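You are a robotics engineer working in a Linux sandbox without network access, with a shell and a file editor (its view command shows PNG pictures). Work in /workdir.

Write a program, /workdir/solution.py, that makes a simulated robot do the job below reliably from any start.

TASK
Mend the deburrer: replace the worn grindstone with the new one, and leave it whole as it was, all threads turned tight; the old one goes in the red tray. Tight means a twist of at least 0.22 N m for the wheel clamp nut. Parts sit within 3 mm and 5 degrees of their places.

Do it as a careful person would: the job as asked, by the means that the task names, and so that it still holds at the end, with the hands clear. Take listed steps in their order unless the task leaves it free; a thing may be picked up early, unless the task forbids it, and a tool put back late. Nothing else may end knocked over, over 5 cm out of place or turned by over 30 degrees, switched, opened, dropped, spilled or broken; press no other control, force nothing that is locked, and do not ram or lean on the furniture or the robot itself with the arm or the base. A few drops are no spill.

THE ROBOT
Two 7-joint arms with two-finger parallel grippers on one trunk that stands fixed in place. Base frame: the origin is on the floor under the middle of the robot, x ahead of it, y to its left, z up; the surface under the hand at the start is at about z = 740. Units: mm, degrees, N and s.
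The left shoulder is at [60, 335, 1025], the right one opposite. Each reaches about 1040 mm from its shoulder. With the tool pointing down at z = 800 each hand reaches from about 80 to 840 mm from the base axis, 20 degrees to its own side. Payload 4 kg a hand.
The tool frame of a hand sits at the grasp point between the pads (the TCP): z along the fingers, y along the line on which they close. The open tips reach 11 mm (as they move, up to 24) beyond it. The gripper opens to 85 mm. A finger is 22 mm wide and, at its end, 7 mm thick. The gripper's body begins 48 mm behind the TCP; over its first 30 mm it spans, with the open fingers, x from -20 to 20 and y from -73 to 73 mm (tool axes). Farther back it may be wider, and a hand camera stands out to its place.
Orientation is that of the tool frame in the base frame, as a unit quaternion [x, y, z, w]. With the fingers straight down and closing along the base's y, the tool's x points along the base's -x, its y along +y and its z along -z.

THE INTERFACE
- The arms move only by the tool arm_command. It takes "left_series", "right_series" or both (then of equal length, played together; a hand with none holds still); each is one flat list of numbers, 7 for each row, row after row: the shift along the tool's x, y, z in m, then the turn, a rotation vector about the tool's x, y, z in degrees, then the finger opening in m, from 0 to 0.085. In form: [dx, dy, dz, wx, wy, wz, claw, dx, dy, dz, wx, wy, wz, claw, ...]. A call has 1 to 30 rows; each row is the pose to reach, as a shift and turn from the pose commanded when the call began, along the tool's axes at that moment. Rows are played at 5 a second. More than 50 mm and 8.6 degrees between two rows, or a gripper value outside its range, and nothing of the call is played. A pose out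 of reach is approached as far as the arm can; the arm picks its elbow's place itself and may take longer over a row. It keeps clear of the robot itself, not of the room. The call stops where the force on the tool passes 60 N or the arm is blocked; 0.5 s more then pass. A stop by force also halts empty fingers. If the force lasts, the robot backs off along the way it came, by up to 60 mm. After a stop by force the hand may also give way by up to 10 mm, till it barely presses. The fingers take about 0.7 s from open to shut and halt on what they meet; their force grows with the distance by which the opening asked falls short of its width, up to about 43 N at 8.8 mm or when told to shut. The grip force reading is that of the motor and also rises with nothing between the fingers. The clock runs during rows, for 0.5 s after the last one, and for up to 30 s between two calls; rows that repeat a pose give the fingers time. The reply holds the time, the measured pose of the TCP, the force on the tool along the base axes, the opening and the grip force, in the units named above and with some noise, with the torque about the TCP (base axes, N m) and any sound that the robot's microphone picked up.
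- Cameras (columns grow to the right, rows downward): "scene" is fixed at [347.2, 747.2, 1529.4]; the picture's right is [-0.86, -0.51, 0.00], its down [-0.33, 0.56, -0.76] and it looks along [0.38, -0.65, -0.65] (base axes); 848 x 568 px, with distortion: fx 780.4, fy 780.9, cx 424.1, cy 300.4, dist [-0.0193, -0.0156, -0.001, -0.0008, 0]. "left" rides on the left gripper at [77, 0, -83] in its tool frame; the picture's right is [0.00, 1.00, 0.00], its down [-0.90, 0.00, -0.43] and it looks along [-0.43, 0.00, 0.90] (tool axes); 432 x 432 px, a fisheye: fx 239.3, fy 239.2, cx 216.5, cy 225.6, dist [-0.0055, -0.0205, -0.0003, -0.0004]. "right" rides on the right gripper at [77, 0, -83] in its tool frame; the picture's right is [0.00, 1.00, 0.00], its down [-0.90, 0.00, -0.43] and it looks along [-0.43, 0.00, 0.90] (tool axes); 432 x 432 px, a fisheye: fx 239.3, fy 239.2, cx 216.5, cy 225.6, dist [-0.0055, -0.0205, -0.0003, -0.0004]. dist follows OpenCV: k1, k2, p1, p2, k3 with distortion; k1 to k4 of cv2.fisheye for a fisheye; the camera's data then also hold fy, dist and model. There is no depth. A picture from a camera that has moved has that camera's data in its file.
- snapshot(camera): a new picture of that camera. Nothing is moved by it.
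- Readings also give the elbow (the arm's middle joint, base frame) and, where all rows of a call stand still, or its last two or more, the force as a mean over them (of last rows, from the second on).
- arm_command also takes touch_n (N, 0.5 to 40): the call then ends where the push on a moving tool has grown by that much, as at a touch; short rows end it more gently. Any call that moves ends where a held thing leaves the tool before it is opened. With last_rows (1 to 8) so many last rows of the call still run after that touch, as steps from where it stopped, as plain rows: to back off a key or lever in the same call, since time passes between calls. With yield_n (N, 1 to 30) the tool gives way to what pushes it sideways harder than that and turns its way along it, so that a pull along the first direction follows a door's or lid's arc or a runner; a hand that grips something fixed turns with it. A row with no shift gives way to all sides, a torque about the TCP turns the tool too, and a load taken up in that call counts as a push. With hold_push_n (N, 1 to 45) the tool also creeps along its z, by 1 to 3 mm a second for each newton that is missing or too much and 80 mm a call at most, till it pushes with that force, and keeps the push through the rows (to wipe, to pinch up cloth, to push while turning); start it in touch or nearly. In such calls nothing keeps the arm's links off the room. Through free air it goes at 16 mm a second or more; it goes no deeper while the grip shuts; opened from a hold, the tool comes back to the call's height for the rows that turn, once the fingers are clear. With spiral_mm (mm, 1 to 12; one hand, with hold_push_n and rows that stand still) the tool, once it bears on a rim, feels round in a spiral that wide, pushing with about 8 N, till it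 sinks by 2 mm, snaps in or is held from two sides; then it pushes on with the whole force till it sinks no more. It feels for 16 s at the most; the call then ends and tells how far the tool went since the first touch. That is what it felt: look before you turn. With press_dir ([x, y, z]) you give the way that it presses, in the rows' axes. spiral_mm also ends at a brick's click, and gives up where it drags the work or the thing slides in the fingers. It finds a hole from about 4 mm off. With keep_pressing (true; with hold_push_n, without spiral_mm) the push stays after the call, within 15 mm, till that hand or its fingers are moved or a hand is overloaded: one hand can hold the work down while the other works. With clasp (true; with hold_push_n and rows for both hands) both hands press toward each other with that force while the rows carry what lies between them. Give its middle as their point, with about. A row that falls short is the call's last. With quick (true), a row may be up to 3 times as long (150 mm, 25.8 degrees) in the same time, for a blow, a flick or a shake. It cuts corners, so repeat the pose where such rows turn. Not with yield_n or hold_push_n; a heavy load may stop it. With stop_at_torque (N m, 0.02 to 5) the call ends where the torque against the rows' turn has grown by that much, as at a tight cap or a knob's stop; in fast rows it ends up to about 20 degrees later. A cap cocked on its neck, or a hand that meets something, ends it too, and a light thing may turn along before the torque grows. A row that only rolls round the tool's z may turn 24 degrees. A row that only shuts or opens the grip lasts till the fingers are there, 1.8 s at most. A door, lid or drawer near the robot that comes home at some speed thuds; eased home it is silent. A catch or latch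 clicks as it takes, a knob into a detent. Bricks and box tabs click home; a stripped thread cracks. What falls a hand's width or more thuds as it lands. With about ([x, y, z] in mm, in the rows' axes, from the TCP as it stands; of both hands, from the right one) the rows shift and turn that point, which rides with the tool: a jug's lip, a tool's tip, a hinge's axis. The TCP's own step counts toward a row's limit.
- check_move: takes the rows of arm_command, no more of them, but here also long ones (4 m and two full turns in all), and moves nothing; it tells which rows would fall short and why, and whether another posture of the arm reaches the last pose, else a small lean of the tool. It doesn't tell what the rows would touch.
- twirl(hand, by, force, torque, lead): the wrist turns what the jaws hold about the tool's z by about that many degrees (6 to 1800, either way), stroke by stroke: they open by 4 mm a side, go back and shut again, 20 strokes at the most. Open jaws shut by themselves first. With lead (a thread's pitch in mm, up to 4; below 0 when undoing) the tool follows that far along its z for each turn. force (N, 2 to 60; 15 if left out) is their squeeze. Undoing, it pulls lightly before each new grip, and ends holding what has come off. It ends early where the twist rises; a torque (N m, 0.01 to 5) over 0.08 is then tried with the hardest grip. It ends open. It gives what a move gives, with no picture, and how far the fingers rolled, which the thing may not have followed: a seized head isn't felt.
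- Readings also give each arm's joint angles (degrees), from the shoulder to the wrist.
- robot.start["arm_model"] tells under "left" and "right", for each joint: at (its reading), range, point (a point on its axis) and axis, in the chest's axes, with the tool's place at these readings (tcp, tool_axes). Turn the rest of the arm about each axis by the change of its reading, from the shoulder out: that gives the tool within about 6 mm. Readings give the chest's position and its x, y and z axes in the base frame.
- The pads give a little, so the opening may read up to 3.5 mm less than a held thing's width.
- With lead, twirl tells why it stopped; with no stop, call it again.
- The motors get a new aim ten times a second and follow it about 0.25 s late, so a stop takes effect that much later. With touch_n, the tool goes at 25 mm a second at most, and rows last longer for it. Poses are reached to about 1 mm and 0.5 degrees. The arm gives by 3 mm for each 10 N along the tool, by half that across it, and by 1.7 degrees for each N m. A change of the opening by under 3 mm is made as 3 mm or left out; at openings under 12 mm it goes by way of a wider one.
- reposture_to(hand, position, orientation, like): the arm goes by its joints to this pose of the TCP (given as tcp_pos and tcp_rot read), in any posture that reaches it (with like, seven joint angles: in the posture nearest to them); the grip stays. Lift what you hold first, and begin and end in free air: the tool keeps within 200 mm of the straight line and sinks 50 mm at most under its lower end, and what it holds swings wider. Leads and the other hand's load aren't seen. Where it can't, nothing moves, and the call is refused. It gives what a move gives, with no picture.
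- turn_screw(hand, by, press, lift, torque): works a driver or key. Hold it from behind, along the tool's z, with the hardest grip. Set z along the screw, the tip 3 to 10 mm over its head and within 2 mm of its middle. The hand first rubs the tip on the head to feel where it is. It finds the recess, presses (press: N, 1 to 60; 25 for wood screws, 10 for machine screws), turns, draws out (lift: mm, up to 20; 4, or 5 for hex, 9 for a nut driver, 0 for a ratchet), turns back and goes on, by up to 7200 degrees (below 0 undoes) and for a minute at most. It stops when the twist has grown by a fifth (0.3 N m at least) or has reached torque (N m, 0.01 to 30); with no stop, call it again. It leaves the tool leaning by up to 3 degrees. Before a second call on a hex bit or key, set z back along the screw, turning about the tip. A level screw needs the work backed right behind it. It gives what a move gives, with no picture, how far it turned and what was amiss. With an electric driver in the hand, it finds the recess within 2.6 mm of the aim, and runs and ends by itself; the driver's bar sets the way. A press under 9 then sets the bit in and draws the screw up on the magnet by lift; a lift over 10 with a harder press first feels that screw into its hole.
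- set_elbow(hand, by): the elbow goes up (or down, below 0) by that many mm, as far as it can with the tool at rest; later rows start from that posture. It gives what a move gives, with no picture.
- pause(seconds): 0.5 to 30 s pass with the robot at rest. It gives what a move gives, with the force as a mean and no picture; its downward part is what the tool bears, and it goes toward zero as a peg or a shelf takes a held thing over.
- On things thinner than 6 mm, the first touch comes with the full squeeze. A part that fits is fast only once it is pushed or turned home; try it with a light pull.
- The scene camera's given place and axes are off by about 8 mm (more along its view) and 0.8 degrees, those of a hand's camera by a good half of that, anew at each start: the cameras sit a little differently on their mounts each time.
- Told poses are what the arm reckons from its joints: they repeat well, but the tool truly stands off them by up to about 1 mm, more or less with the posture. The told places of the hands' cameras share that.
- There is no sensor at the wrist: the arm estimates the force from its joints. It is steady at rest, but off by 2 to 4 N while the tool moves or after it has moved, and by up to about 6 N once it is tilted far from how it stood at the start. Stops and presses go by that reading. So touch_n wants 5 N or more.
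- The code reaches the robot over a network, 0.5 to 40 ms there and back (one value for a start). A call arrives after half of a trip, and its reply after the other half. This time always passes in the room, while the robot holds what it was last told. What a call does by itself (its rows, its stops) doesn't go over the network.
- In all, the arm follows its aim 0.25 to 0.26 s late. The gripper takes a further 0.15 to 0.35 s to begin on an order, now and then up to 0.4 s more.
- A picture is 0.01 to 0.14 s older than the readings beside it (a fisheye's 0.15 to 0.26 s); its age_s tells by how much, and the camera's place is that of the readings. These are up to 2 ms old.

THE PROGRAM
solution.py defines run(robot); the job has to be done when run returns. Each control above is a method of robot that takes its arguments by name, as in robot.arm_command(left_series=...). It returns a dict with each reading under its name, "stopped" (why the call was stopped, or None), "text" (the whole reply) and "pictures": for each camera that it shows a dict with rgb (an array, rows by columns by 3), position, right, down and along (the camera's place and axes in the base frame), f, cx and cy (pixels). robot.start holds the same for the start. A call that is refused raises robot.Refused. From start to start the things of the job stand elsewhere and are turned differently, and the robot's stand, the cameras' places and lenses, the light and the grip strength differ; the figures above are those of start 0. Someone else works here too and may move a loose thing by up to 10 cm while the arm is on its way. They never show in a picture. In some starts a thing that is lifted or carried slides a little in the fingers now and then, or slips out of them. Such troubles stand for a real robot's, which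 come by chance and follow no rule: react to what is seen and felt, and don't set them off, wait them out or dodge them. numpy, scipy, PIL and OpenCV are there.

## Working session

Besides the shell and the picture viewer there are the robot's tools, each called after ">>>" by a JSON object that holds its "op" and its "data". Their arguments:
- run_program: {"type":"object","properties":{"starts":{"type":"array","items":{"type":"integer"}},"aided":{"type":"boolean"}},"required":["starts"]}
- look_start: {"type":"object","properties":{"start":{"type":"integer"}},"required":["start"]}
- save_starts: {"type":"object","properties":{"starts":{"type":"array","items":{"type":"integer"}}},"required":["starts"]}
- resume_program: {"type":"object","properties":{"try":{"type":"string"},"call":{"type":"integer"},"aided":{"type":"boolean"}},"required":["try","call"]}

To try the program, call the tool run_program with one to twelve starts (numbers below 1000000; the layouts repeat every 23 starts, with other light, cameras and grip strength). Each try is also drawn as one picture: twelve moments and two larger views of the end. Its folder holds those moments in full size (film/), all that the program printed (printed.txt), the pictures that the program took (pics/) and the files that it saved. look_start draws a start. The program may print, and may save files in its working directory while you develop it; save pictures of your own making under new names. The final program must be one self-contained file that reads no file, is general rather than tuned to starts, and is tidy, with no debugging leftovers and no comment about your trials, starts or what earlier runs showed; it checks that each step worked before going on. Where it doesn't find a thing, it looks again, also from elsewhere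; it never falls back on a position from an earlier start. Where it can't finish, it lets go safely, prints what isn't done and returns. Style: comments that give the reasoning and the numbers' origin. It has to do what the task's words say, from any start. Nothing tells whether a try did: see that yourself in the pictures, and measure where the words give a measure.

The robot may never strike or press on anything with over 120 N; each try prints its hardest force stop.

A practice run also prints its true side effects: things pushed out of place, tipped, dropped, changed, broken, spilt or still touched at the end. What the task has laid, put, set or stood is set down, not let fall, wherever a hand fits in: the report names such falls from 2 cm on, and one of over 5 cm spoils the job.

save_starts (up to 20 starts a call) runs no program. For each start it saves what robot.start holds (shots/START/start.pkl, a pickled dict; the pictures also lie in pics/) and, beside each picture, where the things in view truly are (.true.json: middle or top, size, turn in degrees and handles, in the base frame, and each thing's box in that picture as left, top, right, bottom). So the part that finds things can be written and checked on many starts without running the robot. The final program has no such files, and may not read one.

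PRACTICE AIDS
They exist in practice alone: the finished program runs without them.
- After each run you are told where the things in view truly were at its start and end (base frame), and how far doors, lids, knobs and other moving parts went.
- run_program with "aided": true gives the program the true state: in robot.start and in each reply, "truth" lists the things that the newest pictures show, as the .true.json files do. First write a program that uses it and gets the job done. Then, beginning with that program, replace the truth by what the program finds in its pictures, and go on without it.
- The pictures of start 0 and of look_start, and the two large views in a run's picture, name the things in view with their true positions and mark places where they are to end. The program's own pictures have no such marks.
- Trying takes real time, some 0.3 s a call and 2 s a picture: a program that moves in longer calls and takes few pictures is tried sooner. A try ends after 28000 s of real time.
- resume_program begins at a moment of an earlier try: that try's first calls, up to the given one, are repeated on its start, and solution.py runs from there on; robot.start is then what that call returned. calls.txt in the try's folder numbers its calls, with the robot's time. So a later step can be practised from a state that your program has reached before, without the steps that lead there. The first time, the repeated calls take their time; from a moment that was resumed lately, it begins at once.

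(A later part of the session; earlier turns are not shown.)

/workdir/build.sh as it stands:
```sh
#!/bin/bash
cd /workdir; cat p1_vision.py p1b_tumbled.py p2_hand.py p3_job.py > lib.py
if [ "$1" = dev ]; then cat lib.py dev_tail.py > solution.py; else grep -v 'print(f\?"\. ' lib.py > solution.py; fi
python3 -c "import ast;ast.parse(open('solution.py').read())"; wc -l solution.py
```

```bash
cd /workdir && sed -n 1,430p p3_job.py
```

```text
# ---------------------------------------------------------------- the room on the bench

BENCH = 740.0
PLATE = BENCH + 70          # the machine's top plate
STONE_SEAT = PLATE + 14     # the flange under the stone
NUT_SEAT = STONE_SEAT + 20
STUD_TOP = PLATE + 50
PIN_TOP = PLATE + 27
TRAY_FLOOR = BENCH + 4
CARRY = BENCH + 38          # a part's foot at this height clears the tray and the other small parts
ASKEW = 13.0                # a part that is tilted by more isn't taken for one that stands

# Bodies as boxes in their own frames: (middle x, middle y, half length, half width, top).
BOXES = {
    "machine": [(2.5, 0, 78, 85, 0), (0, 0, 14, 104, -63), (-63, 0, 11, 30, 18),    # plate, feet, tool rest
                (0, 0, 17, 17, 14), (0, 0, 5, 5, 50), *((0, y, 3, 3, 27) for y in PINS)],
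    "hood": [(0, 0, 39, 39, 65), (0, 0, 12, 12, 87), (0, 0, 10, 64, 15)],
    "nut": [(0, 0, 18, 18, 20)],
    "worn stone": [(0, 0, 28, 28, 20)],
    "new stone": [(0, 0, 28, 28, 20)],
    "tray": [(0, 0, 60, 75, 4), (-56, 0, 4, 75, 30), (56, 0, 4, 75, 30), (0, -71, 60, 4, 30), (0, 71, 60, 4, 30)],
}


def surface(part):
    """Points all over a part's ends, closer together than any margin is wide."""
    return np.vstack([circle(r, z, ANY, int(r * 0.7) + 1, y)[:, :3]
                      for y, radius, *ends in part.drums for z in ends for r in np.arange(radius, 0, -10)])


def shortfall(points, bodies, beside, above):
    """How far the points have to rise to pass the bench and the bodies with these margins."""
    need = BENCH + above - points[:, 2].min()
    for body in bodies:
        pose, boxes = body.pose, BOXES[body.name]
        if tilt_of(pose) > ASKEW:
            size = distance(apply(matrix(pose), surface(body)), body.middle).max()
            pose, boxes = np.r_[body.middle, 0, 0, 0], [(0, 0, size, size, size)]
        local = apply(inv(matrix(pose)), points)
        for x, y, half_x, half_y, top in boxes:
            outside = np.maximum(np.abs(local[:, :2] - [x, y]) - [half_x, half_y], 0)
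            over = np.hypot(*outside.T) < beside
            if over.any():
                need = max(need, top + above - local[over, 2].min())
    return need


def covers(body, points, margin=0):
    """Which points are over or under the body's first box."""
    x, y, half_x, half_y, _ = BOXES[body.name][0]
    local = apply(inv(matrix(body.pose)), points[..., :3])
    return (np.abs(local[..., 0] - x) < half_x + margin) & (np.abs(local[..., 1] - y) < half_y + margin)


class BenchMap:
    """Where the bench is bare: the smooth surface round the machine, up to the nearest sharp edge."""
    STEP, CELLS = 4.0, 130

    def __init__(self, views, machine, known):
        bare = False
        for view in views:
            self.grid, colours, shown = view.flatten(machine.pose, BENCH, self.CELLS, self.STEP)
            smooth = cv2.GaussianBlur(colours, (0, 0), 0.8)
            # Shadows on the bench change by under 4 % from cell to cell, outlines and print by far more.
            calm = shown & (np.abs(cv2.Laplacian(smooth, cv2.CV_32F)).max(2) < 0.025)
            calm &= np.hypot(*np.gradient(smooth.mean(2))) < 0.05
            calm = cv2.erode(calm.astype(np.uint8), np.ones((3, 3), np.uint8))
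            _, regions = cv2.connectedComponents(calm, connectivity=4)
            around = regions[(np.abs(apart(self.grid, machine.pose) - 180) < 50) & (calm > 0)]
            if len(around):
                bare = bare | (regions == np.bincount(around).argmax())
        # The things of the job are reckoned with by their own shapes, wherever they are by then.
        for body in known:
            bare = bare | covers(body, self.grid, 40)
        # Specks on the bench are no obstacles, and narrow smooth strips off it are no bench.
        bare = cv2.morphologyEx(bare.astype(np.uint8), cv2.MORPH_CLOSE, np.ones((5, 5), np.uint8))
        bare = cv2.morphologyEx(bare, cv2.MORPH_OPEN, np.ones((13, 13), np.uint8))
        self.distance = self.STEP * (cv2.distanceTransform(bare, cv2.DIST_L2, 3)
                                     - cv2.distanceTransform(1 - bare, cv2.DIST_L2, 3))

    def room(self, points):
        """How far the points are from anything unknown; below 0 inside it."""
        cells = np.round((points[:, :2] - self.grid[0, 0, :2]) / self.STEP).astype(int).clip(0, 2 * self.CELLS)
        return self.distance[cells[:, 0], cells[:, 1]]

    def leeway(self, points):
        """The room that points over the bench have: the leaflet leans back by a third of its height."""
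        return (self.room(points) + (points[:, 2] - BENCH) / 3).min()


# ---------------------------------------------------------------- the job

PIVOT = 14.0                # the pads touch a part this far beyond the TCP
HOVER = 45.0                # from so high over its grip, the camera sees a part whole beside the fingers
THREAD = 9.0                # the nut rises so far before it is off its thread: 6 turns of 1.5 mm
STROKE = 270                # the wrist turns the nut by so much with one grip
CLIMB = 1.5 * STROKE / 360
SPINS = np.arange(0, 360, 15)
# The least score of locate that counts as seeing a part from close by; stray edges reach about 0.2.
LEAST_MATCH = {"hood": 0.22, "nut": 0.24, "worn stone": 0.33, "new stone": 0.33}


def grip_frame(part, spin, lean):
    """The hand's frame in the part's: spun about its axis, and leaning back toward the camera's side."""
    # From the side, the 22 mm wide fingers must pass the hood's top or the nut's flange; from below they take the flange.
    pads = 4 if abs(lean) > 125 else part.grip - PIVOT + 3 * (abs(lean) > 40)
    return matrix(pose_at((0, 0), pads, spin)) @ matrix([0, 0, 0, 0, -lean, 0]) @ matrix(pose_at((0, 0), PIVOT))


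def leaning(xy, z, yaw, lean):
    return pose_of(matrix(pose_at(xy, z, yaw)) @ matrix([0, 0, 0, 0, -lean, 0]), yaw)


def times_failed(failed, hand, goal):
    return sum(hand is other and abs(goal[5] - yaw) < 25 for other, yaw in failed)


class Job:
    def __init__(self, robot):
        self.hands = [Hand(robot, "right"), Hand(robot, "left")]
        self.hand = self.hands[1]   # the one at work; the other waits aside
        self.machine, self.tray = make_machine(), make_tray()
        self.hood, self.nut = make_hood(), make_nut()
        self.worn = make_stone("worn stone", OLIVE_ON_GREY, grey)
        self.new = make_stone("new stone", WHITE_ON_PINK, pink)
        self.bench = None

    def bodies(self, but=None):
        every = (self.machine, self.tray, self.hood, self.nut, self.worn, self.new)
        return [body for body in every if body.pose is not None and body is not but]

    def on_spindle(self, z):
        return pose_at(self.machine.pose, z, self.machine.pose[5])

    def mounted(self, pose):
        return apart(pose, self.machine.pose) < 4

    def seats(self, part):
        """The heights at which the part can sit on the spindle."""
        if part is self.nut:
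            return np.arange(NUT_SEAT, NUT_SEAT + THREAD + 1, 1.5)
        return [PLATE if part is self.hood else STONE_SEAT]

    def floor_under(self, points):
        return np.where(covers(self.tray, points), TRAY_FLOOR, np.where(covers(self.machine, points), PLATE, BENCH))

    def stands(self, part):
        """Whether it is upright on the spindle, the bench, the plate or the tray's floor."""
        levels = self.seats(part) if self.mounted(part.pose) else [self.floor_under(part.pose)]
        return tilt_of(part.pose) < ASKEW and np.abs(np.array(levels) - part.pose[2]).min() < 4

    # ------------------------------------------------------------ getting about

    def travel(self, goal, margin=14):
        """Takes the hand to the pose over whatever stands between.

        A part is carried no higher than it has to go, so that it can't fall far.
        Empty fingers stay above the hood's 87 mm, wherever that may stand."""
        hand, part = self.hand, self.hand.load
        points, lowest = hull(max(hand.asked, hand.opening)), CARRY
        if part:
            points = np.vstack([points, apply(hand.hold, surface(part))])
        else:
            lowest, margin = BENCH + 125, 25
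        length = apart(hand.pose, goal)
        count = int(max(length / 12, np.linalg.norm((goal - hand.pose)[3:]) / 7, 1)) + 1
        path, along = np.linspace(hand.pose, goal, count), np.linspace(0, length, count)
        for _ in range(4):
            floors = []
            for pose in path:
                placed = apply(matrix(pose), points)
                need = max(lowest - placed[:, 2].min(), shortfall(placed, self.bodies(part), margin + 4, margin))
                floors.append(pose[2] + (need if part else max(need, 0)))
            path[:, 2] = (np.array(floors) - np.abs(along - along[:, None])).max(1)    # ramps of 45 degrees
            # Where the raised way is out of reach, it is bent toward the shoulder.
            beyond = np.array([hand.stretch(pose) - REACH for pose in path]).clip(0)
            if beyond.max() < 4:
                break
            path[:, :2] -= 1.2 * beyond[:, None] * heading(hand.bearing(path.T))
        bends = np.r_[True, np.linalg.norm(np.diff(path[:, :3], 2, axis=0), axis=1) > 1, True]
        stopped = hand.follow([*path[bends], goal], step=22 if part else 35)
        if stopped or distance(goal, hand.pose) > 25:
            raise Stuck(f"the {hand.side} hand doesn't get to {goal[:3].round()}: {stopped or 'the arm falls short'}")

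    def withdraw(self):
        """Puts the working hand aside, where the other has the bench to itself.

        A wall lamp hangs beside the right upper arm, so that arm waits stretched out, with its elbow low."""
        hand = self.hand
        if hand.side == "left":
            spot, z = hand.shoulder[:2] + [410, 85], BENCH + 320
        else:
            spot, z = np.array([hand.shoulder[0] + 630, self.machine.pose[1] - 300]), BENCH + 240
        hand.asked = OPEN
        self.travel(pose_at(spot, z, hand.easy_yaw(spot)))

    def use(self, hand):
        if hand is not self.hand:
            self.withdraw()
            self.hand = hand

    def view_from(self, xy, z, yaw=None, lean=0.0, tip=0):
        """Looks from about there. An arm that is too short tips its hand out by up to tip degrees, then stays nearer."""
        hand = self.hand
        pose = leaning(xy, z, hand.easy_yaw(xy) if yaw is None else yaw, lean)
        bearing = hand.bearing(xy)
        for _ in range(90):
            points = apply(matrix(pose), hull(OPEN))
            by_leaflet = self.bench and pose[2] < BENCH + 290 and self.bench.leeway(points) < 10
            if by_leaflet or shortfall(points, self.bodies(), 12, 10) > 0:
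                pose[2] += 10
            elif hand.reaches(pose):
                break
            elif apart(pose, hand.shoulder) < 400:
                pose[:2] += 5 * heading(bearing)
            elif tilt_of(pose) < tip:
                pose[3:5] += 2 * heading(bearing - 90)
            else:
                pose[:2] -= 5 * heading(bearing)
        hand.asked = OPEN
        self.travel(pose)
        return hand.look()

    # ------------------------------------------------------------ getting to know the bench

    def overviews(self):
        """Pictures of the whole bench, the middle first, from above the leaflet's 265 mm."""
        hand = self.hand
        for inward, turn in ((28, 25), (48, 25), (15, 25), (15, 205), (48, 205)):
            spot = hand.shoulder[:2] + 600 * heading(-hand.sign * inward)
            yield self.view_from(spot, BENCH + 290, hand.bearing(spot) + hand.sign * turn)

    def find_machine(self):
        """The hood's round top gives the machine's place, even to a camera that sits some millimetres off."""
        top = make_hood(eyes=())
        for view in self.overviews():
            if recognise(view, top, pose_at(view.hand[:2, 3], PLATE), 330, height_slack=8):
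                top.pose[2] = PLATE
                if recognise(self.view_from(top.pose, BENCH + 280), top, top.pose, 40, height_slack=8):
                    self.machine.pose = pose_at(top.pose, PLATE)
                    return view
        raise Stuck("the deburrer is nowhere to be seen")

    def calibrate(self):
        """Finds how the hand's camera truly sits, from the machine seen with the hand turned and leaning.

        Turning tells an offset of the camera from one of the machine; heights and leans tell its angles."""
        hand, machine = self.hand, self.machine
        bearing, views = hand.bearing(machine.pose), []
        for aside, z, turn, lean in ((-45, 165, 25, 0), (0, 130, 110, 0), (0, 130, 195, 0),
                                     (45, 150, 50, 0), (0, 125, 25, 20), (0, 112, 25, 0)):
            spot = machine.pose[:2] + aside * heading(bearing + 90)
            views.append(self.view_from(spot, PLATE + z, bearing + hand.sign * turn, lean))
        share = match_machine(views, machine, self.hood)
        print(f". calibrated {hand.side} {share:.2f} {self.machine.pose.round(2)} {pose_of(inv(hand.mount) @ views[0].mount).round(2)}")
        if share < 0.55:
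            raise Stuck(f"the deburrer doesn't look as it should to the {hand.side} camera")
        hand.mount = views[0].mount
        return views

    def survey(self):
        views = []
        for hand in self.hands:
            hand.untwist()
        for hand in self.hands:
            self.use(hand)
            overview = self.find_machine() if self.machine.pose is None else next(self.overviews())
            views += [overview] + self.calibrate()
            overview.mount = hand.mount
        self.worn.pose, self.nut.pose = self.on_spindle(STONE_SEAT), self.on_spindle(NUT_SEAT)
        if not any(self.spot_tray(view) for view in views):
            self.find_tray()
        if not any(recognise(view, self.new, pose_at(view.hand[:2, 3] + [60, 0], BENCH), 380) for view in views):
            self.search(self.new)
        self.bench = BenchMap(views, self.machine, (self.machine, self.tray, self.new))
        print(". survey", self.tray.pose.round(1), self.new.pose.round(1))

    # ------------------------------------------------------------ finding things

    def spot_tray(self, view):
        guesses = [(pose_at(xy, BENCH, yaw), 40) for xy, yaw in red_patches(view, BENCH + 29)]
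        if self.tray.pose is not None:
            guesses.insert(0, (self.tray.pose, 120))
        return any(recognise_tray(view, self.tray, guess, span, self.bodies(self.tray)) for guess, span in guesses)

    def find_tray(self):
        for hand in self.hands:
            self.use(hand)
            if any(self.spot_tray(view) for view in self.overviews()):
                return
        raise Stuck("the red tray is nowhere to be seen")

    def views_round(self, point, z):
        """Three pictures of a place, the camera on another side of it each time."""
        hand = self.hand
        return [self.view_from(point, z, hand.bearing(point) + hand.sign * turn, tip=30) for turn in (25, 115, 205)]

    def searches(self, part):
        """Sets of pictures, each with the square that it covers: round the part's last place, then all the bench."""
        if part.pose is not None:
            last = pose_at(part.middle, BENCH + 30)
            yield self.views_round(last, PLATE + 160), last, 330
        for hand in sorted(self.hands, key=lambda hand: hand is not self.hand):
            self.use(hand)
            yield list(self.overviews()), pose_at(self.machine.pose, BENCH + 30), 450

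    def search(self, part):
        """Finds a part that has gone astray, however it lies. Each likely place gets a look from close by."""
        if part.pose is not None and apart(part.pose, self.machine.pose) < 60:
            if self.height_on_spindle(self.view_from(self.machine.pose, PLATE + 140), part):
                return
        ruled_out = [(body.middle, 0.9 * body.drums[0][1]) for body in self.bodies(part) if body.width]

        def allowed(points):
            free = np.all([distance(points, middle) > radius for middle, radius in ruled_out], 0)
            # The leaflet has pictures of the parts on it, so only the bare bench counts.
            return free & (self.bench.room(points) > 5 if self.bench else True)

        for views, around, span in self.searches(part):
            for _ in range(4):
                score, part.pose = locate(views, part, around, span, self.floor_under, allowed)
                middle = part.middle
                print(f". far {part.name} {score:.2f} {middle.round()} {tilt_of(part.pose):.0f}")
                if score < 0.6 * LEAST_MATCH[part.name]:
                    break
                if np.mean([painted(view, part) for view in views]) > 0.3 and self.look_closely(part, allowed):
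                    return
                ruled_out.append((middle, 1.1 * part.drums[0][1]))
        raise Stuck(f"the {part.name} is nowhere to be seen")

    def look_closely(self, part, allowed):
        """Whether the part is indeed about where its pose has it; makes the pose exact."""
        middle = part.middle
        if apart(self.hand.shoulder, middle) > 700:     # beyond that the hand has to tip
            self.use(min(self.hands, key=lambda hand: apart(hand.shoulder, middle) + 20 * (hand is not self.hand)))
        views = self.views_round(middle, middle[2] + part.height / 2 + 70)
        score, part.pose = locate(views, part, middle, 28, self.floor_under, allowed)
        print(f". near {part.name} {score:.2f} {part.middle.round()} {tilt_of(part.pose):.0f}")
        if score < LEAST_MATCH[part.name] or not any(painted(view, part) for view in views):
            return False
        if tilt_of(part.pose) < ASKEW:
            if apart(part.pose, self.machine.pose) < 8 and self.height_on_spindle(views[0], part):
                return True
            floor = self.floor_under(part.pose)
            if abs(part.pose[2] - floor) < 5:
                part.pose = pose_at(part.middle, floor)
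                any(recognise(view, part, part.pose, 10, self.bodies(part)) for view in views)
        return True

    def keep_track(self, view):
        """Follows the loose things on the bench, which someone may have moved by up to 100 mm."""
        for part in self.bodies(self.hand.load):
            was = part.pose
            find, points = (recognise_tray, part.edges) if part is self.tray else (recognise, part.paint and part.paint[0])
            if was[2] < BENCH + 10 and tilt_of(was) < ASKEW and view.shows(apply(matrix(was), points[:, :3])).all():
                any(find(view, part, was, span, self.bodies(part)) for span in (20, 120))
                if apart(was, part.pose) < 5:   # within the error of a picture from afar
                    part.pose = was
                print(f". tracked {part.name} {(part.pose - was).round(1)}") if part.pose is not was else None

    def sight_machine(self, view):
        """The arm's reckoning is off by up to 1 mm with its posture, so the machine is taken from each close picture."""
        kept = self.machine.pose
        share = fit([view], [self.machine], [1.5, 1.5, 0, 0, 0, 0.3], self.bodies(self.machine), (3, 2, 1.5))
        print(f". machine {share:.2f} {(self.machine.pose - kept).round(2)}")
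        if share < 0.5 or apart(kept, self.machine.pose) > 3:
            self.machine.pose = kept

    def height_on_spindle(self, view, part):
        """The height at which the part sits on the spindle (the hood: on its pins), or None if it doesn't."""
        self.sight_machine(view)
        kept, matches = part.pose, []
        for z in self.seats(part):
            part.pose = self.on_spindle(z)
            matches.append((fit([view], [part], [0.2, 0.2, 2, 0, 0, 0], self.bodies(part), (2.5, 1.5)), part.pose[2]))
        share, z = max(matches)
        part.pose = self.on_spindle(z)
        # The bare stud over a stone's label has faint edges much like the nut's, so they have to be clear too.
        clarity = seek(view, part, part.pose, 1.5, 0.75)[1].max()
        print(f". on spindle {part.name} {share:.2f} {clarity:.2f} {z:.1f} {part is not self.hood or shows_eyes(view, part)}")
        if share > 0.5 and share * clarity > 0.2 and painted(view, part):
            if part is not self.hood or shows_eyes(view, part):
                return z
        part.pose = kept
        return None

    def see_again(self, view, part, span):
        """Whether the part is still within 5 mm of where it was, or None if it isn't seen; updates its pose."""
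        was = part.pose
        if self.mounted(was) and self.height_on_spindle(view, part):
            return True
        # The hood may also stand round the spindle with its eyes beside the pins.
        if (part is self.hood or not self.mounted(was)) and recognise(view, part, was, span, self.bodies(part)):
            print(f". again {part.name} {(part.pose - was).round(1)}")
            return apart(was, part.pose) < 5 and abs(was[5] - part.pose[5]) < 8
        return None

    # ------------------------------------------------------------ taking hold
    # Choices are made by costs, in which 1 is about a millimetre of room.

    def hand_poses(self, hand, part, pose, spins, lean, points, spare=0):
        """For each spin with which the hand, whose points these are, can work on the part there: a cost and a pose."""
        options = {}
        for spin in spins:
            frame = matrix(pose) @ grip_frame(part, spin, lean)
            goal = pose_of(frame, hand.middle_yaw(pose))
            # A part has to rise 62 mm from the plate to be off the stud.
            if not (hand.reaches(goal, spare) and hand.reaches(raised(goal, 62), spare)):
                continue
            placed = apply(frame, points)
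            gaps = [gap for gap in (3, 7, 12, 20) if shortfall(placed, self.bodies(part), gap, 1.5) <= 0]
            if gaps:
                room = 1.5 * max(gaps) + min(self.bench.leeway(placed), 25)
                options[spin] = abs(goal[5] - hand.easy_yaw(pose)) / 10 - room, goal
        return options

    def plan(self, part, target, failed=()):
        """The hand, and the pose for it, to take the part: if it can be, so that it can be put at the target."""
        options, spins = [], SPINS - (0 if part is self.hood else part.pose[5])
        # A lean lets an arm reach farther, but the nut is turned by an upright hand.
        for hand, lean in product(self.hands, [0] if part is self.nut and self.mounted(part.pose) else [0, 10, 18]):
            puts = self.hand_poses(hand, part, target, spins, lean, hull(part.width + 16), 15)
            takes = self.hand_poses(hand, part, part.pose, spins, lean, hull(part.width + 22))
            for spin, (cost, goal) in takes.items():
                if part is self.hood:
                    # Held with the eyes beside the fingers, both are in sight and a lean doesn't matter.
                    cost += 60 * abs(np.sin(np.radians(spin))) + 100 * (spin not in puts)
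                cost += 100 * (not puts) + 3 * lean + 5 * (hand is not self.hand) + apart(hand.shoulder, target) / 20
```

```bash
cd /workdir && sed -n 431,900p p3_job.py; cat dev_tail.py
```

```text
                options.append((cost + 40 * times_failed(failed, hand, goal), hand, goal))
        if not options:
            raise Stuck(f"no hand can take the {part.name} where it lies")
        return min(options, key=lambda option: option[0])[1:]

    def reach_for(self, part, target):
        """Brings the open fingers round the part. It may be moved meanwhile, so each stage begins with a look.

        The target, where the part is to go, is a function, since that may change too."""
        failed = []
        for _ in range(12):
            if not self.stands(part):
                self.stand_up(part, failed)
                self.search(part)
                continue
            hand, goal = self.plan(part, target(), failed)
            self.use(hand)
            grip = inv(matrix(part.pose)) @ matrix(goal)
            hand.asked = OPEN
            self.travel(raised(goal, HOVER))
            view = hand.look()
            seen = self.see_again(view, part, 120)
            self.keep_track(view)
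            if seen is None:
                self.search(part)
            if not seen:
                continue
            hand.asked = part.width + 22
            goal = pose_of(matrix(part.pose) @ grip, goal[5])
            hand.move(raised(goal, HOVER - 10), rest=3)
            if hand.move(goal, step=5, touch_n=15) or distance(goal, hand.pose) > 3:
                failed.append((hand, goal[5]))
            else:
                view = hand.look()
                seen = self.see_again(view, part, 20)
                if seen and (part is not self.hood or self.mounted(part.pose) or find_window(view, part)):
                    goal = pose_of(matrix(part.pose) @ grip, goal[5])
                    if apart(goal, hand.pose) > 0.8:
                        hand.move(goal)
                    return
            hand.rise(HOVER)
        raise Stuck(f"the hand doesn't get round the {part.name}")

    def plan_standing(self, part, failed):
        """The hand, its pose to take a part that lies askew, and its pose to put that as near upright as it can."""
        spot, options = raised(self.free_spot(part), 3), []
        most = 180 if part is self.nut else 90      # a nut on its head is stood up in two goes
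        way_in = np.vstack([hull(part.width + 18), hull(part.width + 22) + [0, 0, 28], hull(OPEN) + [0, 0, 55]])
        spins = SPINS + np.degrees(np.arctan2(part.pose[4], part.pose[3])) - part.pose[5]
        for hand, lean in product(self.hands, range(-most, most + 1, 10)):
            # The camera keeps off the bench up to 30 degrees; on its back the hand lies down to 60.
            put_lean = np.clip(lean, -60, 30)
            puts = self.hand_poses(hand, part, spot, SPINS, put_lean, hull(part.width + 22), 15)
            takes = self.hand_poses(hand, part, part.pose, spins, lean, way_in)
            # What is left of the tilt, the part has to tip back through by itself: the hood does from 30 degrees.
            rest = abs(lean - put_lean)
            for (cost, goal), (put_cost, put) in product(takes.values(), puts.values()):
                cost += put_cost / 2 + rest + 2 * max(rest - 20, 0) + 0.3 * (tilt_of(goal) + tilt_of(put))
                # The fingers should close level, and the left arm has no wall beside it.
                cost += 0.6 * abs(np.degrees(np.arcsin(matrix(goal)[2, 1]))) + 10 * (hand.side == "right")
                cost += 40 * times_failed(failed, hand, goal) + abs(put[5] - goal[5]) / 20
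                if tilt_of(goal) < 62:
                    options.append((cost, hand, goal, put))
        if not options:
            raise Stuck(f"no hand can take the {part.name} as it lies")
        return min(options, key=lambda option: option[0])[1:]

    def stand_up(self, part, failed):
        """One try at standing a part on its foot, on a free spot."""
        hand, goal, put = self.plan_standing(part, failed)
        print(f". stand up {part.name} {hand.side} {goal.round()} {put.round()}")
        self.use(hand)
        before, middle = pose_of(matrix(goal) @ matrix(pose_at((0, 0), 55)), goal[5]), part.middle
        hand.asked = OPEN
        self.travel(before)
        score, _ = locate([hand.look()] * 3, part, middle, 3, self.floor_under, lambda at: distance(at, middle) < 7)
        print(f". still there {score:.2f}")
        if score < 0.6 * LEAST_MATCH[part.name]:
            return
        hand.asked = part.width + 22
        hand.move(before, rest=3)
        hand.move(goal, step=5, touch_n=10)
        if distance(goal, hand.pose) < 6:
            hand.set_fingers(0)
        print(f". got {(hand.pose - goal).round(1)} {hand.opening}")
        if not -6 < hand.opening - part.width < 9:      # the nut's flange is 6 mm wider than its body
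            failed.append((hand, goal[5]))
            hand.set_fingers(part.width + 22)
            hand.move(before, step=10)
            return
        hand.load, hand.hold = part, inv(matrix(hand.pose)) @ matrix(part.pose)
        if hand.rise(45, step=5, touch_n=25):
            failed.append((hand, goal[5]))
            hand.move(goal, step=4, touch_n=8)
        else:
            self.travel(raised(put, 45), margin=35)     # the hood's eyes may point any way
            hand.rise(put[2] - 7 - hand.pose[2], step=4, touch_n=8)
        hand.let_go(part.width + 22)
        hand.rise(HOVER, step=12)

    def close_on(self, part):
        hand = self.hand
        hand.set_fingers(0)
        # The pads give, so the opening may read up to 3.5 mm less than the part is wide.
        if not -4.5 < hand.opening - part.width < 2.5:
            hand.set_fingers(part.width + 22)
            raise Slipped
        hand.load, hand.hold = part, inv(matrix(hand.pose)) @ matrix(part.pose)

    def see_in_hand(self, view):
        """Measures how the part sits in the fingers: it may have slid down, tipped or rolled between the pads."""
        hand, part = self.hand, self.hand.load
        held = View(view.lens, np.zeros(6), view.opening, view.mount)      # in the hand's frame
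        spins = (0, -5, 5, -10, 10) if part.turns else (0,)
        part.pose = pose_of(hand.hold)
        # One picture tells depth poorly, so a slide has to match clearly better than no change.
        best_share = fit([held], [part], [1, 1, 0, 0, 0, 2 * bool(part.turns)]) + 0.16
        best = part.pose
        print(f". in hand {part.name} {best_share - 0.16:.2f} {(best - pose_of(hand.hold)).round(1)}")
        for drop, tip, spin in product((0, 4, 8), (0, -8, 8), spins):
            slide = matrix([0, 0, -PIVOT - drop, 0, tip, 0]) @ matrix(pose_at((0, 0), PIVOT))
            part.pose = pose_of(slide @ hand.hold @ matrix(pose_at((0, 0), 0, spin)))
            share = fit([held], [part], [6, 1, 3, 0.5, 5, 3 * bool(part.turns)], reaches=(8, 5, 3, 2, 1.5))
            if share > best_share:
                best_share, best = share + 0.01, part.pose
                print(f". slid {part.name} {share:.2f} {(best - pose_of(hand.hold)).round(1)}")
        hand.hold = matrix(best)
        part.pose = pose_of(view.hand @ hand.hold)

    def take(self, part, target):
        self.reach_for(part, target)
        hand = self.hand
        if part is self.nut and self.mounted(part.pose):
            self.unscrew()
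        else:
            self.close_on(part)
            self.see_in_hand(hand.look())
        # Straight up, until the foot is off the spindle or the pins. A part that catches is put back.
        taken_at = hand.pose
        clear = STUD_TOP + 14 if self.mounted(part.pose) else max(part.pose[2] + 20, CARRY)
        if hand.rise(clear - part.pose[2], step=5, touch_n=25):
            hand.move(taken_at, step=4, touch_n=8)
            hand.let_go(part.width + 22)
            raise Slipped
        view = hand.look()
        self.see_in_hand(view)
        self.keep_track(view)

    def turn_nut(self, way):
        """Takes a new grip on the nut and turns it by one stroke: up for way 1, down for -1."""
        hand, nut = self.hand, self.nut
        begin = hand.middle_yaw(nut.pose) - 20 * hand.sign - way * STROKE / 2
        hand.roll(begin - hand.pose[5])
        hand.settle(pose_at(self.machine.pose, nut.pose[2] + nut.grip, begin))
        self.close_on(nut)
        hand.rise(way * CLIMB)      # the arm's give takes this up until the nut has followed
        hand.roll(way * STROKE)

    def unscrew(self):
        """A light pull ends each stroke, and lifts the nut once its thread has ended: after 8 of them."""
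        hand, nut = self.hand, self.nut
        pull = 4.0      # the arm gives 3 mm for 10 N, so this pulls with about 13 N
        for _ in range(16):
            foot = nut.pose[2]
            self.turn_nut(1)
            hand.rise(pull, step=2, rest=2)
            print(f". stroke {nut.pose[2] - foot:.1f} {hand.reply[hand.side + '_force']}")
            if nut.pose[2] - foot > CLIMB + 0.6 * pull:
                return
            hand.let_go(nut.width + 14)
            nut.pose = self.on_spindle(min(foot + CLIMB, NUT_SEAT + THREAD))
        raise Stuck("the nut doesn't come off")

    # ------------------------------------------------------------ putting down

    def carry(self, target, height):
        """Carries the part upright to that height over the target; False if this grip can't put it there."""
        hand, part = self.hand, self.hand.load
        grip = pose_of(inv(hand.hold))
        spins = [grip[5]] if part is self.hood and self.mounted(target) else SPINS
        lean = -(heading(grip[5] + 90) @ grip[3:5])
        options = []
        for cost, goal in self.hand_poses(hand, part, target, spins, lean, hull(part.width + 16)).values():
            # The hood is kept facing as it belongs, so that one grip brings it back.
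            turn = wrap(goal[5] - grip[5] - target[5]) if part is self.hood else (goal[5] - hand.pose[5]) / 3
            options.append((cost + abs(turn) / 3, goal))
        if not options:
            return False
        goal = min(options, key=lambda option: option[0])[1]
        turned = pose_at(target, target[2] + height, goal[5] - grip[5])
        self.travel(pose_of(matrix(turned) @ inv(hand.hold), goal[5]))
        return True

    def lower(self, z):
        """Lowers the part until it bears; returns how far over z its foot then is."""
        hand, part = self.hand, self.hand.load
        # The force reading wanders by 2 to 4 N, so a touch is 8 N; that is 2.5 mm of the arm's give.
        hand.rise(z - 4 - part.pose[2], step=4, rest=0, touch_n=8)
        return part.pose[2] - z

    def release(self, z):
        hand, part = self.hand, self.hand.load
        part.pose[2:5] = z, 0, 0
        hand.let_go(part.width + 16)
        hand.asked = part.width + 22
        hand.rise(HOVER + 3, step=12)
        hand.asked = OPEN

    def set_down(self, target):
        """Sets the part down on the bench or in the tray; True if it is then seen to stand there."""
        hand, part = self.hand, self.hand.load
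        if not self.carry(target, CARRY - target[2]):
            return False
        self.see_in_hand(hand.look())
        for _ in range(3):      # the wandering reading may tell of a touch too soon
            if abs(self.lower(target[2])) < 2.5:
                break
        print(f". down {part.name} {part.pose[2] - target[2]:.1f}")
        self.release(target[2])
        return self.see_again(hand.look(), part, 30)

    def free_spot(self, part):
        """The bare spot nearest to the machine with room for the part, and 110 mm for the hand round it."""
        spots = self.bench.grid[::4, ::4].reshape(-1, 3)
        room = self.bench.room(spots)
        for body in self.bodies(part):
            size = {"machine": 95, "tray": 80, "hood": 55}.get(body.name, 30)
            room = np.minimum(room, apart(spots, body.pose) - size)
        reach = apart(spots, self.hand.shoulder)
        cost = apart(spots, self.machine.pose) + 0.3 * reach + 4 * (110 - room).clip(0)
        cost += 5 * (330 - reach).clip(0) + 5 * (reach - 640).clip(0)       # where an upright hand works well
        cost += 3 * (self.machine.pose[1] - 90 - spots[:, 1]).clip(0)       # farther right, the elbow nears the lamp
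        return pose_at(spots[cost.argmin()], BENCH, self.machine.pose[5])

    def line_up(self, height):
        """Brings the part's foot to that height over the spindle, by what the camera shows of both."""
        hand, part = self.hand, self.hand.load
        for _ in range(6):
            view = hand.look()
            self.see_in_hand(view)
            self.sight_machine(view)
            over = self.on_spindle(height)
            over[5] = part.pose[5] + (wrap(over[5] - part.pose[5]) if part is self.hood else 0)
            miss = part.pose - over
            print(". miss", miss.round(2))
            # The bores catch from 1.5 mm off, the hood's eyes from 1 degree. A move misses by about 0.5 mm.
            if np.hypot(*miss[:2]) < 0.6 and abs(miss[2]) < 2 and tilt_of(miss) < 1 and abs(miss[5]) < 0.5:
                return
            goal = pose_of(matrix(over) @ inv(hand.hold), hand.pose[5])
            hand.follow([np.r_[goal[:2], max(goal[2], hand.pose[2]), goal[3:]], goal], step=6, touch_n=10)

    def mount(self, target, entry):
        """Lowers the part over the spindle or the pins, whose tops are at the entry height; True if it went home."""
        hand, part = self.hand, self.hand.load
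        if not self.carry(target, STUD_TOP + 14 - target[2]):
            return False
        for _ in range(4):
            self.line_up(entry + 6)
            gap = self.lower(target[2])
            print(f". mount {part.name} {gap:.1f}")
            if gap > 2:     # it bears on a rim
                hand.follow([], rest=3, hold_push_n=10, spiral_mm=4)
                gap = part.pose[2] - target[2]
                if gap > 2:
                    gap = self.lower(target[2])
                print(f". spiral {part.name} {gap:.1f}")
            if gap < 3.5:
                part.pose[:2] = self.machine.pose[:2]
                self.release(target[2])
                z = self.height_on_spindle(hand.look(), part)
                return z is not None and abs(z - target[2]) < 2
            hand.rise(entry + 8 - part.pose[2], step=5)
        return False

    # ------------------------------------------------------------ the steps

    def bring(self, part, target, put):
        """Takes the part and puts it at the target. A part that slips away is looked for and taken again.

        One that can't be put there as it is held is set down for a new grip, or for the other hand."""
        if self.stands(part):
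            self.use(self.plan(part, target())[0])
        # The way is looked over first, since parts are carried low.
        middle = (part.pose[:2] + target()[:2]) / 2
        self.keep_track(self.view_from(middle - 40 * heading(self.hand.bearing(middle)), BENCH + 250))
        for _ in range(8):
            try:
                self.take(part, target)
                if put(target()):
                    return
                if self.hand.load and self.set_down(self.free_spot(part)):
                    continue
            except Slipped:
                print(f"The {part.name} slipped; looking for it.")
            if self.hand.load:
                break
            self.search(part)
        raise Stuck(f"the {part.name} doesn't get to its place")

    def lay_aside(self, part):
        self.bring(part, lambda: self.free_spot(part), self.set_down)

    def put_on(self, part, z, entry):
        self.bring(part, lambda: self.on_spindle(z), lambda target: self.mount(target, entry))

    def in_tray(self, view):
        """Whether the picture shows the worn stone standing in the tray."""
        self.spot_tray(view)
        return self.see_again(view, self.worn, 30) is not None and covers(self.tray, self.worn.pose)

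    def discard(self):
        def in_the_middle():
            return pose_at(self.tray.pose, TRAY_FLOOR)

        def put(target):
            if not self.carry(target, 70):
                return False
            self.spot_tray(self.hand.look())    # it may have been moved meanwhile
            print(". tray", (self.tray.pose - target).round(1))
            return self.set_down(in_the_middle()) and self.in_tray(self.view_from(self.tray.pose, BENCH + 170))

        self.bring(self.worn, in_the_middle, put)

    def fit_nut(self):
        """A nut that doesn't run down or get tight is taken off and put on anew."""
        for _ in range(3):
            self.put_on(self.nut, NUT_SEAT + THREAD, STUD_TOP)
            tight = self.tighten()
            self.hand.rise(HOVER)
            if tight:
                return
            self.search(self.nut)
        raise Stuck("the nut doesn't get tight")

    def tighten(self):
        """Runs the nut down till the fingers slip on it, which even a weak grip does only at about 0.4 N m."""
        if tilt_of(self.hand.pose) > 3:
            self.reach_for(self.nut, lambda: self.nut.pose)
        hand, nut = self.hand, self.nut
        hand.asked = nut.width + 14
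        for _ in range(14):
            seated, slipped = nut.pose[2] < NUT_SEAT + 0.6, False
            try:
                self.turn_nut(-1)
            except Slipped:
                print("The nut slipped; looking for it.")
                slipped = True
            hand.let_go(nut.width + 14)
            foot = self.height_on_spindle(hand.look(), nut)
            if foot is None:
                if slipped:
                    return False
                nut.pose = self.on_spindle(max(nut.pose[2], NUT_SEAT))
            elif seated and not slipped and foot < NUT_SEAT + 1.2 and self.holds_twist():
                return True
        return False

    def holds_twist(self):
        """Whether the nut stands 0.3 N m: the 0.22 asked for, and some for the wrist's rough reading."""
        hand = self.hand
        hand.roll(hand.middle_yaw(self.nut.pose) - hand.pose[5])
        for _ in range(3):
            hand.settle(pose_at(self.machine.pose, NUT_SEAT + self.nut.grip, hand.pose[5]))
            hand.take_in(hand.robot.twirl(hand=hand.side, by=45, force=25, torque=0.3))
            if "rose to the torque" in hand.reply["text"]:
                return True
        return False

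    def finish(self):
        """Takes the hands clear. The right one waits beside the tray and sees whether the stone is still in it."""
        self.withdraw()
        self.hand = self.hands[0]
        if not self.in_tray(self.hand.look()):
            print(". not seen in tray")
            self.find_tray()
            self.search(self.worn)
            if not covers(self.tray, self.worn.pose):
                self.discard()
            self.withdraw()

    def give_up(self):
        """Sets down whatever is held, on a free spot or else where it is, and takes the hand clear."""
        hand = self.hand
        with suppress(Slipped, Stuck, hand.robot.Refused):
            if hand.load:
                self.set_down(self.free_spot(hand.load))
        with suppress(Slipped, Stuck, hand.robot.Refused):
            if hand.load:
                self.lower(BENCH)
        hand.let_go(OPEN)
        hand.rise(max(BENCH + 260 - hand.pose[2], 0))

    def steps(self):
        return [("look the bench over", self.survey),
                ("take the hood off", lambda: self.lay_aside(self.hood)),
                ("take the nut off", lambda: self.lay_aside(self.nut)),
                ("put the worn stone in the tray", self.discard),
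                ("fit the new stone", lambda: self.put_on(self.new, STONE_SEAT, STUD_TOP)),
                ("put the nut on and tighten it", self.fit_nut),
                ("put the hood back", lambda: self.put_on(self.hood, PLATE, PIN_TOP)),
                ("check the tray and take the hands clear", self.finish)]


def run(robot):
    job = Job(robot)
    steps = job.steps()
    for number, (name, step) in enumerate(steps):
        try:
            step()
            print(". done", name)
        except Exception as trouble:    # whatever the trouble is, nothing may stay in the fingers
            print(f"Stopped: {trouble!r}. Not done: {', '.join(name for name, _ in steps[number:])}.")
            job.give_up()
            return
    print("The deburrer has its new stone and is whole again; the worn stone lies in the tray.")


# ---- development wrapper: logs every call
import pickle as _pickle
class _Proxy:
    def __init__(s, robot):
        s._r = robot; s.start = robot.start; s.Refused = robot.Refused; s.log = []; s.n = 0; s.lines = []
    def __getattr__(s, name):
        f = getattr(s._r, name)
        def g(**kw):
            rep = f(**kw); s.n += 1
            side = kw.get('hand') or kw.get('camera') or ('left' if 'left_series' in kw else 'right' if 'right_series' in kw else None)
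            s.log.append((s.n, name, kw, {k: v for k, v in rep.items() if k not in ('text',)}))
            tr = ' '.join(f"{t['name'][:12]}{[round(x) for x in t['centre']]}y{t['yaw']:.0f}t{t['tilt']}" for t in rep.get('truth', []) if 'centre' in t and 'leaflet' not in t['name'])
            if side in ('left', 'right') and name != 'check_move' and side + '_tcp_pos' in rep:
                T = np.eye(4); T[:3, :3] = Rotation.from_quat(rep[side + '_tcp_rot']).as_matrix(); e = pose_of(T @ FLIP)[3:]
                opt = {k: v for k, v in kw.items() if 'series' not in k and k not in ('hand', 'camera')}
                extra = [l for l in rep['text'].split('\n') if not l.startswith(('left_', 'right_', 'chest', 'clock', 'right joints', 'left joints', 'taken'))]
                s.lines.append(f"{s.n} {rep['clock']} {name[:5]} {side[0]} {rep[side+'_tcp_pos']} {np.round(e,1).tolist()} F{rep[side+'_force']} w{rep[side+'_width']} e{[round(x) for x in rep[side+'_elbow']]} j7={rep[side+'_joint angles'][6]} {opt or ''} {extra or ''} | {tr}")
            elif name == 'snapshot':
                s.lines.append(f"{s.n} snap {side} | " + tr)
            return rep
        return g
_run = run
def run(robot):
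    p = _Proxy(robot)
    import builtins
    np.set_printoptions(suppress=True, linewidth=200)
    def _print(*a):
        s = ' '.join(map(str, a)); p.lines.append('>> ' + s); builtins.print(p.n, s) if not s.startswith('.') else None
    globals()['print'] = _print
    try:
        _run(p)
    finally:
        open('log.txt', 'w').write('\n'.join(p.lines) + '\n')
        _pickle.dump((p.start, p.log), open('log.pkl', 'wb'))
```

```bash
cd /workdir && ./build.sh dev && python3 -m pyflakes solution.py 2>&1 | head; awk 'length>120{print FILENAME": "FNR": "length}' p1_vision.py p1b_tumbled.py p2_hand.py p3_job.py
```

```text
1583 solution.py
python3.13: No module named pyflakes
p1_vision.py: 326: 121
p3_job.py: 107: 122
p3_job.py: 205: 121
p3_job.py: 257: 136
p3_job.py: 356: 123
p3_job.py: 364: 121
p3_job.py: 382: 126
```

>>> {"op": "run_program", "data": {"starts": [73,74,75,76], "aided": true}}

```text
start 73: the program ran to its end; ended at 629 s after 372 calls; force stops 0; side effects: none; picture: runs/025_start73/film.png
truly, at the start (base frame, mm): grindstone middle [683.0, 181.0, 750.0], turned 110.0 degrees; wheel hood middle [655.0, 10.0, 853.0], turned -90.0 degrees; wheel clamp nut middle [655.0, 10.0, 854.0], turned -90.0 degrees; worn grindstone middle [655.0, 10.0, 834.0], turned -90.0 degrees; red tray top [650.0, -230.0, 744.0], turned -90.0 degrees; red tray middle [650.0, -230.0, 755.0], turned -90.0 degrees
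truly, at the end (base frame, mm): grindstone middle [655.0, 10.0, 834.0], turned 126.0 degrees; wheel hood middle [656.0, 10.0, 853.0], turned -90.0 degrees; wheel clamp nut middle [655.0, 10.0, 854.0], turned -115.0 degrees; worn grindstone middle [650.0, -231.0, 754.0], turned -75.0 degrees; red tray top [650.0, -230.0, 744.0], turned -90.0 degrees; red tray middle [650.0, -230.0, 755.0], turned -90.0 degrees
372 The deburrer has its new stone and is whole again; the worn stone lies in the tray.

start 74: the program ran to its end; ended at 645 s after 372 calls; force stops 0; side effects: none; picture: runs/025_start74/film.png
truly, at the start (base frame, mm): grindstone middle [591.0, 231.0, 750.0], turned 175.0 degrees; wheel hood middle [655.0, -40.0, 853.0], turned -90.0 degrees; wheel clamp nut middle [655.0, -40.0, 854.0], turned -90.0 degrees; worn grindstone middle [655.0, -40.0, 834.0], turned -90.0 degrees; red tray top [650.0, -280.0, 744.0], turned -90.0 degrees; red tray middle [650.0, -280.0, 755.0], turned -90.0 degrees
truly, at the end (base frame, mm): grindstone middle [655.0, -41.0, 834.0], turned -155.0 degrees; wheel hood middle [656.0, -40.0, 853.0], turned -90.0 degrees; wheel clamp nut middle [655.0, -40.0, 854.0], turned 161.0 degrees; worn grindstone middle [651.0, -282.0, 754.0], turned -75.0 degrees; red tray top [650.0, -280.0, 744.0], turned -90.0 degrees; red tray middle [650.0, -280.0, 755.0], turned -90.0 degrees
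372 The deburrer has its new stone and is whole again; the worn stone lies in the tray.

start 75: the program ran to its end; ended at 619 s after 354 calls; force stops 0; side effects: none; picture: runs/025_start75/film.png
truly, at the start (base frame, mm): grindstone middle [478.0, 274.0, 750.0], turned -11.0 degrees; wheel hood middle [555.0, 10.0, 853.0], turned -90.0 degrees; worn grindstone middle [555.0, 10.0, 834.0], turned -90.0 degrees; red tray top [550.0, -230.0, 744.0], turned -90.0 degrees; deburrer leaflet middle [788.0, 285.0, 873.0], turned -103.0 degrees; red tray middle [550.0, -230.0, 755.0], turned -90.0 degrees
truly, at the end (base frame, mm): grindstone middle [555.0, 10.0, 834.0], turned 20.0 degrees; wheel hood middle [555.0, 10.0, 853.0], turned -90.0 degrees; worn grindstone middle [550.0, -230.0, 754.0], turned -75.0 degrees; red tray top [550.0, -230.0, 744.0], turned -90.0 degrees; red tray middle [550.0, -230.0, 755.0], turned -90.0 degrees; deburrer leaflet middle [788.0, 285.0, 873.0], turned -103.0 degrees
354 The deburrer has its new stone and is whole again; the worn stone lies in the tray.

start 76: the program ran to its end; ended at 29 s after 18 calls; force stops 0; side effects: none; picture: runs/025_start76/film.png
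truly, at the start (base frame, mm): grindstone middle [770.0, 212.0, 750.0], turned -175.0 degrees; wheel hood middle [655.0, 10.0, 853.0], turned -90.0 degrees; wheel clamp nut middle [655.0, 10.0, 854.0], turned -90.0 degrees; worn grindstone middle [655.0, 10.0, 834.0], turned -90.0 degrees; red tray top [650.0, -230.0, 744.0], turned -90.0 degrees; red tray middle [650.0, -230.0, 755.0], turned -90.0 degrees
truly, at the end (base frame, mm): grindstone middle [770.0, 212.0, 750.0], turned -175.0 degrees; wheel hood middle [655.0, 10.0, 853.0], turned -90.0 degrees; wheel clamp nut middle [655.0, 10.0, 854.0], turned -90.0 degrees; worn grindstone middle [655.0, 10.0, 834.0], turned -90.0 degrees; red tray top [650.0, -230.0, 744.0], turned -90.0 degrees
16 Stopped: Stuck('the deburrer is nowhere to be seen'). Not done: look the bench over, take the hood off, take the nut off, put the worn stone in the tray, fit the new stone, put the nut on and tighten it, put the hood back, check the tray and take the hands clear.
```

```bash
cd /workdir && cat runs/025_start76/log.txt | cut -c1-220; ls runs/025_start76/pics; cat pv.py; cat replay.py
```

```text
1 2.2 arm_c l [469.8, 419.8, 1060.1] [0.1, -0.2, 36.9] F[1.1, -0.2, 0.9] w85.2 e[159, 409, 1426] j7=146.4   | grindstone[770, 212, 750]y-175t0 wheel hood[655, 10, 853]y-90t0 wheel clamp [655, 10, 854]y-90t0 worn grindst[
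2 4.7 arm_c r [589.9, -53.0, 1030.2] [-0.0, 0.2, 2.9] F[-0.1, 1.1, -0.4] w85.2 e[363, -268, 1310] j7=140.7   | grindstone[770, 212, 750]y-175t0 wheel hood[655, 10, 853]y-90t0 wheel clamp [655, 10, 854]y-90t0 worn grindst
4 snap right | grindstone[770, 212, 750]y-175t0 wheel hood[655, 10, 853]y-90t0 wheel clamp [655, 10, 854]y-90t0 worn grindst[655, 10, 834]y-90t0 red tray[650, -230, 755]y-90t0
5 8.5 arm_c r [461.1, 111.0, 1029.5] [-0.1, -0.2, 23.1] F[-1.3, 0.8, -0.1] w85.2 e[325, -172, 1311] j7=139.6   | grindstone[770, 212, 750]y-175t0 wheel hood[655, 10, 853]y-90t0 wheel clamp [655, 10, 854]y-90t0 worn grind
7 snap right | grindstone[770, 212, 750]y-175t0 wheel hood[655, 10, 853]y-90t0 wheel clamp [655, 10, 854]y-90t0 worn grindst[655, 10, 834]y-90t0
8 13.0 arm_c r [639.6, -179.7, 1029.0] [0.2, 0.1, -9.8] F[-0.1, -0.1, -0.6] w85.2 e[367, -335, 1312] j7=141.8   | grindstone[770, 212, 750]y-175t0 wheel hood[655, 10, 853]y-90t0 wheel clamp [655, 10, 854]y-90t0 worn grin
10 snap right | grindstone[770, 212, 750]y-175t0 wheel hood[655, 10, 853]y-90t0 wheel clamp [655, 10, 854]y-90t0 worn grindst[655, 10, 834]y-90t0 red tray[650, -230, 755]y-90t0
11 20.6 arm_c r [640.2, -179.6, 1030.1] [0.0, 0.2, 169.8] F[-0.9, -1.4, -0.9] w85.2 e[341, -272, 1333] j7=-26.0   | grindstone[770, 212, 750]y-175t0 wheel hood[655, 10, 853]y-90t0 wheel clamp [655, 10, 854]y-90t0 worn gr
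13 snap right | grindstone[770, 212, 750]y-175t0 wheel hood[655, 10, 853]y-90t0 wheel clamp [655, 10, 854]y-90t0 worn grindst[655, 10, 834]y-90t0 red tray[650, -230, 755]y-90t0
14 25.1 arm_c r [462.0, 110.9, 1030.0] [-0.2, 0.2, -157.0] F[-0.7, -0.5, -1.6] w85.2 e[275, -140, 1333] j7=-29.2   | grindstone[770, 212, 750]y-175t0 wheel hood[655, 10, 853]y-90t0 wheel clamp [655, 10, 854]y-90t0 worn g
16 snap right | grindstone[770, 212, 750]y-175t0 wheel hood[655, 10, 853]y-90t0 wheel clamp [655, 10, 854]y-90t0 worn grindst[655, 10, 834]y-90t0
>> Stopped: Stuck('the deburrer is nowhere to be seen'). Not done: look the bench over, take the hood off, take the nut off, put the worn stone in the tray, fit the new stone, put the nut on and tighten it, put the hood 
17 27.9 arm_c r [461.9, 111.0, 1029.9] [-0.1, 0.1, -157.0] F[-0.8, -0.6, -1.7] w85.2 e[275, -140, 1333] j7=-29.2   | grindstone[770, 212, 750]y-175t0 wheel hood[655, 10, 853]y-90t0 wheel clamp [655, 10, 854]y-90t0 worn g
18 28.8 arm_c r [461.9, 111.0, 1029.9] [-0.1, 0.1, -157.0] F[-0.7, -0.5, -1.7] w85.2 e[275, -140, 1333] j7=-29.2   | grindstone[770, 212, 750]y-175t0 wheel hood[655, 10, 853]y-90t0 wheel clamp [655, 10, 854]y-90t0 worn g
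000_left.json
000_left.png
000_right.json
000_right.png
000_scene.json
000_scene.png
005_right.json
005_right.png
008_right.json
008_right.png
012_right.json
012_right.png
016_right.json
016_right.png
020_right.json
020_right.png
"""pv.py RUN n1 n2 ... : montage of snapshots at (or right after) these call numbers"""
import sys,pickle,cv2,numpy as np
st,log=pickle.load(open(f'runs/{sys.argv[1]}/log.pkl','rb'))
ims=[]
for a in sys.argv[2:]:
    n,_,kw,rep=next(l for l in log if l[0]>=int(a) and l[1]=='snapshot')
    im=(255*(rep['pictures'][kw['camera']]['rgb'][:,:,::-1]/255)**.75).astype(np.uint8).copy()
    cv2.putText(im,str(n),(4,16),0,0.5,(0,255,0),1); ims.append(im)
c=3 if len(ims)!=4 else 2
while len(ims)%c and len(ims)>c: ims.append(ims[0]*0)
cv2.imwrite('/tmp/a.png',np.vstack([np.hstack(ims[i:i+c]) for i in range(0,len(ims),c)]))
import pickle,numpy as np,types,sys
NAMES={'hood':'wheel hood','nut':'wheel clamp nut','worn stone':'worn grindstone','new stone':'grindstone','tray':'red tray'}
class End(Exception): pass
class Fake:
    class Refused(Exception): pass
    def __init__(s,run):
        s.start,s.log=pickle.load(open(f'runs/{run}/log.pkl','rb')); s.n=0; s.truth={}
        s.txt={int(l.split()[0]):l for l in open(f'runs/{run}/log.txt') if l.split() and l.split()[0].isdigit()}
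    def __getattr__(s,name):
        def g(**kw):
            if s.n>=len(s.log) or s.log[s.n][1]!=name: raise End
            rep=dict(s.log[s.n][3]); s.n+=1; rep['text']=s.txt.get(s.n,'')
            s.truth.update({t['name']:t for t in rep.get('truth',[]) if 'centre' in t})
            return rep
        return g
def replay(run,hook):
    src=open(f'runs/{run}/solution.py').read().split('# ---- development wrapper')[0]
    m=types.ModuleType('m'); exec(src,m.__dict__); m.print=lambda *a:None
    r=Fake(run); hook(m,r)
    try: m.run(r)
    except End: print(run,'diverged at',r.n)
```

```bash
cd /workdir && python3 pv.py 025_start76 4 7 10 13 16
```

```text
(no output)
```

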